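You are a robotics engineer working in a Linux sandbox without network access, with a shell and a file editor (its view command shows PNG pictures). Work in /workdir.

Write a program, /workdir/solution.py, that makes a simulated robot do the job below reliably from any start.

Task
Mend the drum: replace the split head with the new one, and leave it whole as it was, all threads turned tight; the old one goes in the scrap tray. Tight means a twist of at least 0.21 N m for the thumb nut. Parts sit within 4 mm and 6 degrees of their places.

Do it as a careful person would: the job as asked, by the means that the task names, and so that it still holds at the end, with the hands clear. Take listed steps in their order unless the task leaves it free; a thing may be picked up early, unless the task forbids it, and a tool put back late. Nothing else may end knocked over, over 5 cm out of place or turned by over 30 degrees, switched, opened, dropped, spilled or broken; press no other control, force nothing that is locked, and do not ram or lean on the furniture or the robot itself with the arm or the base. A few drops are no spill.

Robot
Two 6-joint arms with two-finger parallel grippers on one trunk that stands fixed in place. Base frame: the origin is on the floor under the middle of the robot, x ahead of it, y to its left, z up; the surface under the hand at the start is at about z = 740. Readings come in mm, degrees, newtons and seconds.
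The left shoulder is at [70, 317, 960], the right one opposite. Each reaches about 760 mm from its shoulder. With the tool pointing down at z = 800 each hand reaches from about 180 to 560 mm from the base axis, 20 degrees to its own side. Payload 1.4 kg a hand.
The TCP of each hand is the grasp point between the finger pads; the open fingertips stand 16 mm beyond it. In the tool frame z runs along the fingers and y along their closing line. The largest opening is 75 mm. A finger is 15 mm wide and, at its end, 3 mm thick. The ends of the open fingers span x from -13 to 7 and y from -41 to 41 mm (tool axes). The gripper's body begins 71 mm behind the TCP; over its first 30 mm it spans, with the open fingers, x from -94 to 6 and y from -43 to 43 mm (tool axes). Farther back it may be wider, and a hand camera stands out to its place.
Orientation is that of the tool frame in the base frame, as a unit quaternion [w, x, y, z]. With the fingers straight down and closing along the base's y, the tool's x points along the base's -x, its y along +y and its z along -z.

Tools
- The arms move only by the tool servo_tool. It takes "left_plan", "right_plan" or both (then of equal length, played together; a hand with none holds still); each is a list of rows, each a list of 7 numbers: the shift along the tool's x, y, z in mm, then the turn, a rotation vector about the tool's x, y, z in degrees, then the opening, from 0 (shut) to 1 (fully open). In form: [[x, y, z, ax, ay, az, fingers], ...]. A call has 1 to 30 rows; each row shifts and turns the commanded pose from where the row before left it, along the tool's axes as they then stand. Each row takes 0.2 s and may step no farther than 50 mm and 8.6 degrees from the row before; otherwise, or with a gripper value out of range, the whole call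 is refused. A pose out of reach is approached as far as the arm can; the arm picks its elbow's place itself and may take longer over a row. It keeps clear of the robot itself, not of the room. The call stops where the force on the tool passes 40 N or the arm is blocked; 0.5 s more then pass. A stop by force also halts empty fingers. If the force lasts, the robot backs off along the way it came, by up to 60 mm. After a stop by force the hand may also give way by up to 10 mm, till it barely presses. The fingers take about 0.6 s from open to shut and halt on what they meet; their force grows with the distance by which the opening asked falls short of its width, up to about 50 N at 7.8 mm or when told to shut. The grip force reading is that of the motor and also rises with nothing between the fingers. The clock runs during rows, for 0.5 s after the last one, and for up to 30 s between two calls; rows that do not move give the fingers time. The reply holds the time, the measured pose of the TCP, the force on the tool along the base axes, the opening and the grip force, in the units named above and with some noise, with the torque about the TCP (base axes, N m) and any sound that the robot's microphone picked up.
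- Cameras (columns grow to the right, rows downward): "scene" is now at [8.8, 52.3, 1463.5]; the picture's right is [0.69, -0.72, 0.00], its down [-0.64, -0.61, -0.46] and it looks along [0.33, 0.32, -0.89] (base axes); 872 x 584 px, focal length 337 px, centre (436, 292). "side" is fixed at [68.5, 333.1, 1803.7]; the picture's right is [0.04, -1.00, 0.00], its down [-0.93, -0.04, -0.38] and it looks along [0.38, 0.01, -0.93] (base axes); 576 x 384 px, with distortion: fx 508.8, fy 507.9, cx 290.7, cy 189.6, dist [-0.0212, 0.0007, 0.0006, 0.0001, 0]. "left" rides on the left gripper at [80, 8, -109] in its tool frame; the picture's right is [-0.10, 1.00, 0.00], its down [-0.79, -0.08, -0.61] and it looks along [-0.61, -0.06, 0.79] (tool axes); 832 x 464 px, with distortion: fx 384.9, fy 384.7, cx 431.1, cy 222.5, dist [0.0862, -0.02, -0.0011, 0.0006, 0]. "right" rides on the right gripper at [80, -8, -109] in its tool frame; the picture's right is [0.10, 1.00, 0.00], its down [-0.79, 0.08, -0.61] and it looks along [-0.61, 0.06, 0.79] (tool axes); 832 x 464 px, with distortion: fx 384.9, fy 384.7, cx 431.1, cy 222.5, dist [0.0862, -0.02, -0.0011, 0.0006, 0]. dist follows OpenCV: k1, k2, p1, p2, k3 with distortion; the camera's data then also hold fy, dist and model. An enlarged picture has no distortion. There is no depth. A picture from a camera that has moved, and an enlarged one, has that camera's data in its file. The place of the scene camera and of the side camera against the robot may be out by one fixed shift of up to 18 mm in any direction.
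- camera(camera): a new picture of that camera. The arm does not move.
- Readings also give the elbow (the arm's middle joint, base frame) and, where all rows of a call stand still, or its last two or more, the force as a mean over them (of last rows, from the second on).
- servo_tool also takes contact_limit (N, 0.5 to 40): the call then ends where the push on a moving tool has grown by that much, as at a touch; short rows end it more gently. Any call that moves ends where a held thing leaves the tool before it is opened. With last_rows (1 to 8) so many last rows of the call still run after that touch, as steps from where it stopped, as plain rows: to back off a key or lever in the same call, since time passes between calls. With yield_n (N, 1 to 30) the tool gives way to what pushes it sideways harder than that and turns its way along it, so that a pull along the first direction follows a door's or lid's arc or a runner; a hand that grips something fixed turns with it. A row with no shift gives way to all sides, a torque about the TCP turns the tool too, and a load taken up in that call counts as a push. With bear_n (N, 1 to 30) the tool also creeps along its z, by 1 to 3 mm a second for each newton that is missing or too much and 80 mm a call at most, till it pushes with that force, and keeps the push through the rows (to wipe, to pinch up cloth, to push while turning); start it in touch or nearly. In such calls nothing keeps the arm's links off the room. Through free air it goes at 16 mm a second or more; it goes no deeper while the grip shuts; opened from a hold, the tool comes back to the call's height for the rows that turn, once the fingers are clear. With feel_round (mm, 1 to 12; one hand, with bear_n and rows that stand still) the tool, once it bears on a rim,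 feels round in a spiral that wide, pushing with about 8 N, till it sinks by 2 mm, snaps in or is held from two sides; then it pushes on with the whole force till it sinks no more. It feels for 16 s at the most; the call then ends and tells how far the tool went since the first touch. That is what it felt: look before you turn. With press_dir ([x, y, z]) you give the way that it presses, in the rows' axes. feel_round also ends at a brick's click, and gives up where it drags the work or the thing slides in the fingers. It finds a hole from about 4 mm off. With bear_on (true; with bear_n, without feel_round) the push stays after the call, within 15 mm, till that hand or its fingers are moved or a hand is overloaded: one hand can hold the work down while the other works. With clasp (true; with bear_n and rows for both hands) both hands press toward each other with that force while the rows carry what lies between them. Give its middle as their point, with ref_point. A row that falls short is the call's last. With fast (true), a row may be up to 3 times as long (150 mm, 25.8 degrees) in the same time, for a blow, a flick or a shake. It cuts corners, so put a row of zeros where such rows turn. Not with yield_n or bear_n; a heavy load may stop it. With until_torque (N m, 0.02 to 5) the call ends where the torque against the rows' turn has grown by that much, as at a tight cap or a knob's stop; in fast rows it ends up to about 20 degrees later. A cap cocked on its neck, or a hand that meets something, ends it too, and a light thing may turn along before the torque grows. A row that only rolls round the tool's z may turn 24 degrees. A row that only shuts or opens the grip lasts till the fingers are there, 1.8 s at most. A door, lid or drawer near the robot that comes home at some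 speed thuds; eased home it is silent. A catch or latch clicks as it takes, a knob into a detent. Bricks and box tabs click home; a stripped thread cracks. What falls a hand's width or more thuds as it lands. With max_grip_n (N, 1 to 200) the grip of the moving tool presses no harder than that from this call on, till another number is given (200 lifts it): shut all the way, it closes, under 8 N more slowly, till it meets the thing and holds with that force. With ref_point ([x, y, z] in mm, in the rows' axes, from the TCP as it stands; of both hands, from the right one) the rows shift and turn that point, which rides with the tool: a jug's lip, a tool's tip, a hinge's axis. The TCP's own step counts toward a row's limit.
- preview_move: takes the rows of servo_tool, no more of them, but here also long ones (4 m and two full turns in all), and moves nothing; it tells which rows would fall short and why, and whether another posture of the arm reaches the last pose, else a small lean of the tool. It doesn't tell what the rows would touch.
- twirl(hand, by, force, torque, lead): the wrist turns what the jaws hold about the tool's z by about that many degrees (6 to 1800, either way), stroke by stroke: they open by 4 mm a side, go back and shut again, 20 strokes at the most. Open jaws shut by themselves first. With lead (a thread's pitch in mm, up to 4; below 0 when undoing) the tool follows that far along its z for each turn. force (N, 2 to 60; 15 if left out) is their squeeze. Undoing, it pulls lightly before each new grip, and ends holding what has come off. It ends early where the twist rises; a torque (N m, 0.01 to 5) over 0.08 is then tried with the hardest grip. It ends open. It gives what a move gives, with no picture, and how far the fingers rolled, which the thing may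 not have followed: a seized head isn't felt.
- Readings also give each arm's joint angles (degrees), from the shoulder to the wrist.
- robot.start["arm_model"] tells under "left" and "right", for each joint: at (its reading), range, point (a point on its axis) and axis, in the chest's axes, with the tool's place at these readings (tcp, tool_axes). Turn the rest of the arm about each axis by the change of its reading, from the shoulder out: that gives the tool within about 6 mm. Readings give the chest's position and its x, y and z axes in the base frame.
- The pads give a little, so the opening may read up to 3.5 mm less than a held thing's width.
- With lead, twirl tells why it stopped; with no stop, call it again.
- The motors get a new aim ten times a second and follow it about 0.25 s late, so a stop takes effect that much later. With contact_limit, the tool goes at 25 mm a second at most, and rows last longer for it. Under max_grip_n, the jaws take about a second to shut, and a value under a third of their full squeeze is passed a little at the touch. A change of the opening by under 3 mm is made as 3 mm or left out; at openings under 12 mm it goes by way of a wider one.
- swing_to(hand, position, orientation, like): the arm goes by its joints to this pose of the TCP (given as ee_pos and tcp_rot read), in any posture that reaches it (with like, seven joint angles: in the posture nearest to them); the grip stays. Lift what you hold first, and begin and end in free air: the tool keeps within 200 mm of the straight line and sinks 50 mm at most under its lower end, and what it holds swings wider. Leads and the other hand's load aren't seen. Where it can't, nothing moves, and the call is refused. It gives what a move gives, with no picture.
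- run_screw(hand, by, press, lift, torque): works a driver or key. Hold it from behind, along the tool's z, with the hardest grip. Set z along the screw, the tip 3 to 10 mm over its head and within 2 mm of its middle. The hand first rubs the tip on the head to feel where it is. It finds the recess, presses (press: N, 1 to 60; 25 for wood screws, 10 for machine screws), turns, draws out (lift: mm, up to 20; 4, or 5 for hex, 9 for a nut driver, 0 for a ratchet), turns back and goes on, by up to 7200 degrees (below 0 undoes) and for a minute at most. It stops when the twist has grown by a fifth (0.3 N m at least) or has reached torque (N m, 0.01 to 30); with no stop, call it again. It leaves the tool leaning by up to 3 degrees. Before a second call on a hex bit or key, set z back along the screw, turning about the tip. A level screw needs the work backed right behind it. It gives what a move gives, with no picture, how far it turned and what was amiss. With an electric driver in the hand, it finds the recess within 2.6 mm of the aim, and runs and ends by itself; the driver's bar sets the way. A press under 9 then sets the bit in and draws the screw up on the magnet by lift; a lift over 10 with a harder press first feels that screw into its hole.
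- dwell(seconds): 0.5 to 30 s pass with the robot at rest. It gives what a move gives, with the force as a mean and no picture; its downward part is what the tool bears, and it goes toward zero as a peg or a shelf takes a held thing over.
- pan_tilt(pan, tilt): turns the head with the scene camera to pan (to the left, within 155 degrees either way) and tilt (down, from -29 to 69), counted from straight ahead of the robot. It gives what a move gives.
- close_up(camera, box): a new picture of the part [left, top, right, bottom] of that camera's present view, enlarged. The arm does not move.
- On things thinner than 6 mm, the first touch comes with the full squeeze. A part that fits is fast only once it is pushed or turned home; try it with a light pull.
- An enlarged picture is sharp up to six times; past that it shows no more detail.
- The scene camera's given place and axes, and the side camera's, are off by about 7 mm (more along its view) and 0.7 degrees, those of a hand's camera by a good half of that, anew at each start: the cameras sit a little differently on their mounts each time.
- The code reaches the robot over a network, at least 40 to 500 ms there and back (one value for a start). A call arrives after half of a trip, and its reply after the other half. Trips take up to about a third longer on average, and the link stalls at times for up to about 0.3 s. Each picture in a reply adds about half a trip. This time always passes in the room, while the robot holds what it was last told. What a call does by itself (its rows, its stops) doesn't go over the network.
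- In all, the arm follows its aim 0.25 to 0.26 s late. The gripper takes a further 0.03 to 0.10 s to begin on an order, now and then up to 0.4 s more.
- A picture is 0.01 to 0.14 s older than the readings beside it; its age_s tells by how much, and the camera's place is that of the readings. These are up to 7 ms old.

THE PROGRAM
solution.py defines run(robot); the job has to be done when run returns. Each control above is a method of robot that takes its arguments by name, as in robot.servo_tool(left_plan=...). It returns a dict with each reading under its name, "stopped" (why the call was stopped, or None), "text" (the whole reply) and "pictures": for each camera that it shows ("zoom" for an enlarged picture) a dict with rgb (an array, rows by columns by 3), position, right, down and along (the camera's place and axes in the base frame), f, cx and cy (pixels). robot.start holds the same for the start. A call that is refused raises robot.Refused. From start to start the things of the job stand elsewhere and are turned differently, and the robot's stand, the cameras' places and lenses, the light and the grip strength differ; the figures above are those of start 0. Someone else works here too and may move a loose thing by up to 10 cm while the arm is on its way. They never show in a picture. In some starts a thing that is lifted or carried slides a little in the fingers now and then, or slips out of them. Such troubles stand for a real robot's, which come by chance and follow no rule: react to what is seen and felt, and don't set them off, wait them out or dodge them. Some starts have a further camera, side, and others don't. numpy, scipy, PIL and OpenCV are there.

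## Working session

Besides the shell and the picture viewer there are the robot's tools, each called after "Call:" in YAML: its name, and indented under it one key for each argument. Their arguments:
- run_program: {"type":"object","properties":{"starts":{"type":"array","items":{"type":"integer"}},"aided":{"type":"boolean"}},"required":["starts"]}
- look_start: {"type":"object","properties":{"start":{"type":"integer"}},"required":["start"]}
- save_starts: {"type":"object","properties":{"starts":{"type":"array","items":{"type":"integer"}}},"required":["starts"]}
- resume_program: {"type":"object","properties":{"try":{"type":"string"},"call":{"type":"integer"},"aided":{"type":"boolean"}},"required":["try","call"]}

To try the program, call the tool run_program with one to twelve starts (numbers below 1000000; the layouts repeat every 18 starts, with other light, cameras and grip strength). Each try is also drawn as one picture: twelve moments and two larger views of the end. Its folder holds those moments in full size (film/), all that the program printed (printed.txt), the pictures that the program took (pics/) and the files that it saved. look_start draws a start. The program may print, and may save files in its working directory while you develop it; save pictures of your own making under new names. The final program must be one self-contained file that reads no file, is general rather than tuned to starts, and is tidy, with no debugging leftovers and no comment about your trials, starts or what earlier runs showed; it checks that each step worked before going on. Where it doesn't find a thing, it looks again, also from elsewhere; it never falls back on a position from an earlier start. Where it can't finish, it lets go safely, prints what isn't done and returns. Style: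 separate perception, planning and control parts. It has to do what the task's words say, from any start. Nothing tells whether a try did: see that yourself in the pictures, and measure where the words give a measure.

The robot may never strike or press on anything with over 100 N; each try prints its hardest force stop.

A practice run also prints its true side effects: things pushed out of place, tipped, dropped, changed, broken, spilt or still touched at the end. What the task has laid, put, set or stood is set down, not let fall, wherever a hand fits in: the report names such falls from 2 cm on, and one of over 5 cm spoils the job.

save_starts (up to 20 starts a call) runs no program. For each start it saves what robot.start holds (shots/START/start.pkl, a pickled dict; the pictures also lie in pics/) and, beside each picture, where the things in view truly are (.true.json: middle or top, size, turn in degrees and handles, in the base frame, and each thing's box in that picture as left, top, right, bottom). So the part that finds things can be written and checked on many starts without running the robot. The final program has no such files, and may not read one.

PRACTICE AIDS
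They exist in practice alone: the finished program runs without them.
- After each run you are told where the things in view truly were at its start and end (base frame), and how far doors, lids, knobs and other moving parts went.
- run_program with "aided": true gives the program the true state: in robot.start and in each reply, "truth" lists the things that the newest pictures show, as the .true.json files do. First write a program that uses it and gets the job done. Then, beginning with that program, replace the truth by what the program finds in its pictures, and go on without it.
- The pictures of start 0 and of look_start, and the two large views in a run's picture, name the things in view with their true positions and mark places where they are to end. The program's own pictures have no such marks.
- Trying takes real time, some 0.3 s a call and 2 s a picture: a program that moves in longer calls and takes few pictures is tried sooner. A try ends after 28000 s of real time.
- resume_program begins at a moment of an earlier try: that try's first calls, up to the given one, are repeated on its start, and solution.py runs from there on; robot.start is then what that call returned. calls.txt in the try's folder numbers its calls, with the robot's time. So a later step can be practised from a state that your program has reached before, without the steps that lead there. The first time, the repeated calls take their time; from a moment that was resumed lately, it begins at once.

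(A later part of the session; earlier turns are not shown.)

Call:
run_program:
  starts: [1,3,5,7]
  aided: true

```text
start 1: the program ran to its end; ended at 90 s after 79 calls; force stops 0; side effects: none; picture: runs/012_start1/film.png
truly, at the start (base frame, mm): new head middle [609.0, 120.0, 779.0], turned -131.0 degrees; drum hoop middle [417.0, 7.0, 821.0], turned -135.0 degrees; thumb nut middle [417.0, -92.0, 831.0], turned -135.0 degrees; thumb nut middle [516.0, 7.0, 831.0], turned -135.0 degrees; thumb nut middle [417.0, 106.0, 831.0], turned -135.0 degrees; thumb nut middle [318.0, 7.0, 831.0], turned -135.0 degrees; split head middle [417.0, 7.0, 809.0], turned -135.0 degrees; scrap tray top [258.0, -286.0, 744.0], turned -137.0 degrees; small drum shell middle [417.0, 7.0, 783.0], turned -135.0 degrees; scrap tray middle [258.0, -286.0, 755.0], turned -137.0 degrees
truly, at the end (base frame, mm): new head middle [609.0, 120.0, 779.0], turned -131.0 degrees; drum hoop middle [417.0, 7.0, 821.0], turned -135.0 degrees; thumb nut middle [417.0, -92.0, 831.0], turned -135.0 degrees; thumb nut middle [516.0, 7.0, 831.0], turned -135.0 degrees; thumb nut middle [417.0, 106.0, 831.0], turned -135.0 degrees; thumb nut middle [318.0, 7.0, 831.0], turned -135.0 degrees; split head middle [417.0, 7.0, 809.0], turned -135.0 degrees; scrap tray top [258.0, -286.0, 744.0], turned -137.0 degrees; small drum shell middle [417.0, 7.0, 783.0], turned -135.0 degrees; head rest middle [609.0, 120.0, 762.0], turned -131.0 degrees; scrap tray middle [258.0, -286.0, 755.0], turned -137.0 degrees

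start 3: the program ran to its end; ended at 82 s after 79 calls; force stops 0; side effects: none; picture: runs/012_start3/film.png
truly, at the start (base frame, mm): new head middle [689.0, 92.0, 779.0], turned -117.0 degrees; drum hoop middle [417.0, 7.0, 821.0], turned -135.0 degrees; thumb nut middle [417.0, -92.0, 831.0], turned -135.0 degrees; thumb nut middle [516.0, 7.0, 831.0], turned -135.0 degrees; thumb nut middle [417.0, 106.0, 831.0], turned -135.0 degrees; thumb nut middle [318.0, 7.0, 831.0], turned -135.0 degrees; split head middle [417.0, 7.0, 809.0], turned -135.0 degrees; scrap tray top [243.0, -276.0, 744.0], turned -144.0 degrees; small drum shell middle [417.0, 7.0, 783.0], turned -135.0 degrees; scrap tray middle [243.0, -276.0, 755.0], turned -144.0 degrees; head rest middle [689.0, 92.0, 762.0], turned -117.0 degrees
truly, at the end (base frame, mm): new head middle [689.0, 92.0, 779.0], turned -117.0 degrees; drum hoop middle [417.0, 7.0, 821.0], turned -135.0 degrees; thumb nut middle [417.0, -92.0, 831.0], turned -135.0 degrees; thumb nut middle [516.0, 7.0, 831.0], turned -135.0 degrees; thumb nut middle [417.0, 106.0, 831.0], turned -135.0 degrees; thumb nut middle [318.0, 7.0, 831.0], turned -135.0 degrees; split head middle [417.0, 7.0, 809.0], turned -135.0 degrees; scrap tray top [243.0, -276.0, 744.0], turned -144.0 degrees; small drum shell middle [417.0, 7.0, 783.0], turned -135.0 degrees; scrap tray middle [243.0, -276.0, 755.0], turned -144.0 degrees; head rest middle [689.0, 92.0, 762.0], turned -117.0 degrees

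start 5: the program ran to its end; ended at 85 s after 79 calls; force stops 0; side effects: none; picture: runs/012_start5/film.png
truly, at the start (base frame, mm): new head middle [682.0, 12.0, 779.0], turned -157.0 degrees; drum hoop middle [346.0, -64.0, 821.0], turned -135.0 degrees; thumb nut middle [346.0, -163.0, 831.0], turned -135.0 degrees; thumb nut middle [445.0, -64.0, 831.0], turned -135.0 degrees; thumb nut middle [346.0, 35.0, 831.0], turned -135.0 degrees; thumb nut middle [247.0, -64.0, 831.0], turned -135.0 degrees; split head middle [346.0, -64.0, 809.0], turned -135.0 degrees; scrap tray top [295.0, -348.0, 744.0], turned -123.0 degrees; small drum shell middle [346.0, -64.0, 783.0], turned -135.0 degrees; scrap tray middle [295.0, -348.0, 755.0], turned -123.0 degrees
truly, at the end (base frame, mm): new head middle [682.0, 12.0, 779.0], turned -157.0 degrees; drum hoop middle [346.0, -64.0, 821.0], turned -135.0 degrees; thumb nut middle [346.0, -163.0, 831.0], turned -135.0 degrees; thumb nut middle [445.0, -64.0, 831.0], turned -135.0 degrees; thumb nut middle [346.0, 35.0, 831.0], turned -135.0 degrees; thumb nut middle [247.0, -64.0, 831.0], turned -135.0 degrees; split head middle [346.0, -64.0, 809.0], turned -135.0 degrees; scrap tray top [295.0, -348.0, 744.0], turned -123.0 degrees; small drum shell middle [346.0, -64.0, 783.0], turned -135.0 degrees; scrap tray middle [295.0, -348.0, 755.0], turned -123.0 degrees; head rest middle [682.0, 12.0, 762.0], turned -157.0 degrees

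start 7: the program ran to its end; ended at 97 s after 79 calls; force stops 0; side effects: none; picture: runs/012_start7/film.png
truly, at the start (base frame, mm): new head middle [754.0, 115.0, 779.0], turned -96.0 degrees; drum hoop middle [417.0, 7.0, 821.0], turned -135.0 degrees; thumb nut middle [417.0, -92.0, 831.0], turned -135.0 degrees; thumb nut middle [516.0, 7.0, 831.0], turned -135.0 degrees; thumb nut middle [417.0, 106.0, 831.0], turned -135.0 degrees; thumb nut middle [318.0, 7.0, 831.0], turned -135.0 degrees; split head middle [417.0, 7.0, 809.0], turned -135.0 degrees; scrap tray top [287.0, -236.0, 744.0], turned -141.0 degrees; scrap tray middle [287.0, -236.0, 755.0], turned -141.0 degrees; small drum shell middle [417.0, 7.0, 783.0], turned -135.0 degrees; leaflet middle [659.0, -284.0, 873.0], turned -136.0 degrees
truly, at the end (base frame, mm): new head middle [754.0, 115.0, 779.0], turned -96.0 degrees; drum hoop middle [417.0, 7.0, 821.0], turned -135.0 degrees; thumb nut middle [417.0, -92.0, 831.0], turned -135.0 degrees; thumb nut middle [516.0, 7.0, 831.0], turned -135.0 degrees; thumb nut middle [417.0, 106.0, 831.0], turned -135.0 degrees; thumb nut middle [318.0, 7.0, 831.0], turned -135.0 degrees; split head middle [417.0, 7.0, 809.0], turned -135.0 degrees; scrap tray top [287.0, -236.0, 744.0], turned -141.0 degrees; small drum shell middle [417.0, 7.0, 783.0], turned -135.0 degrees; scrap tray middle [287.0, -236.0, 755.0], turned -141.0 degrees
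```

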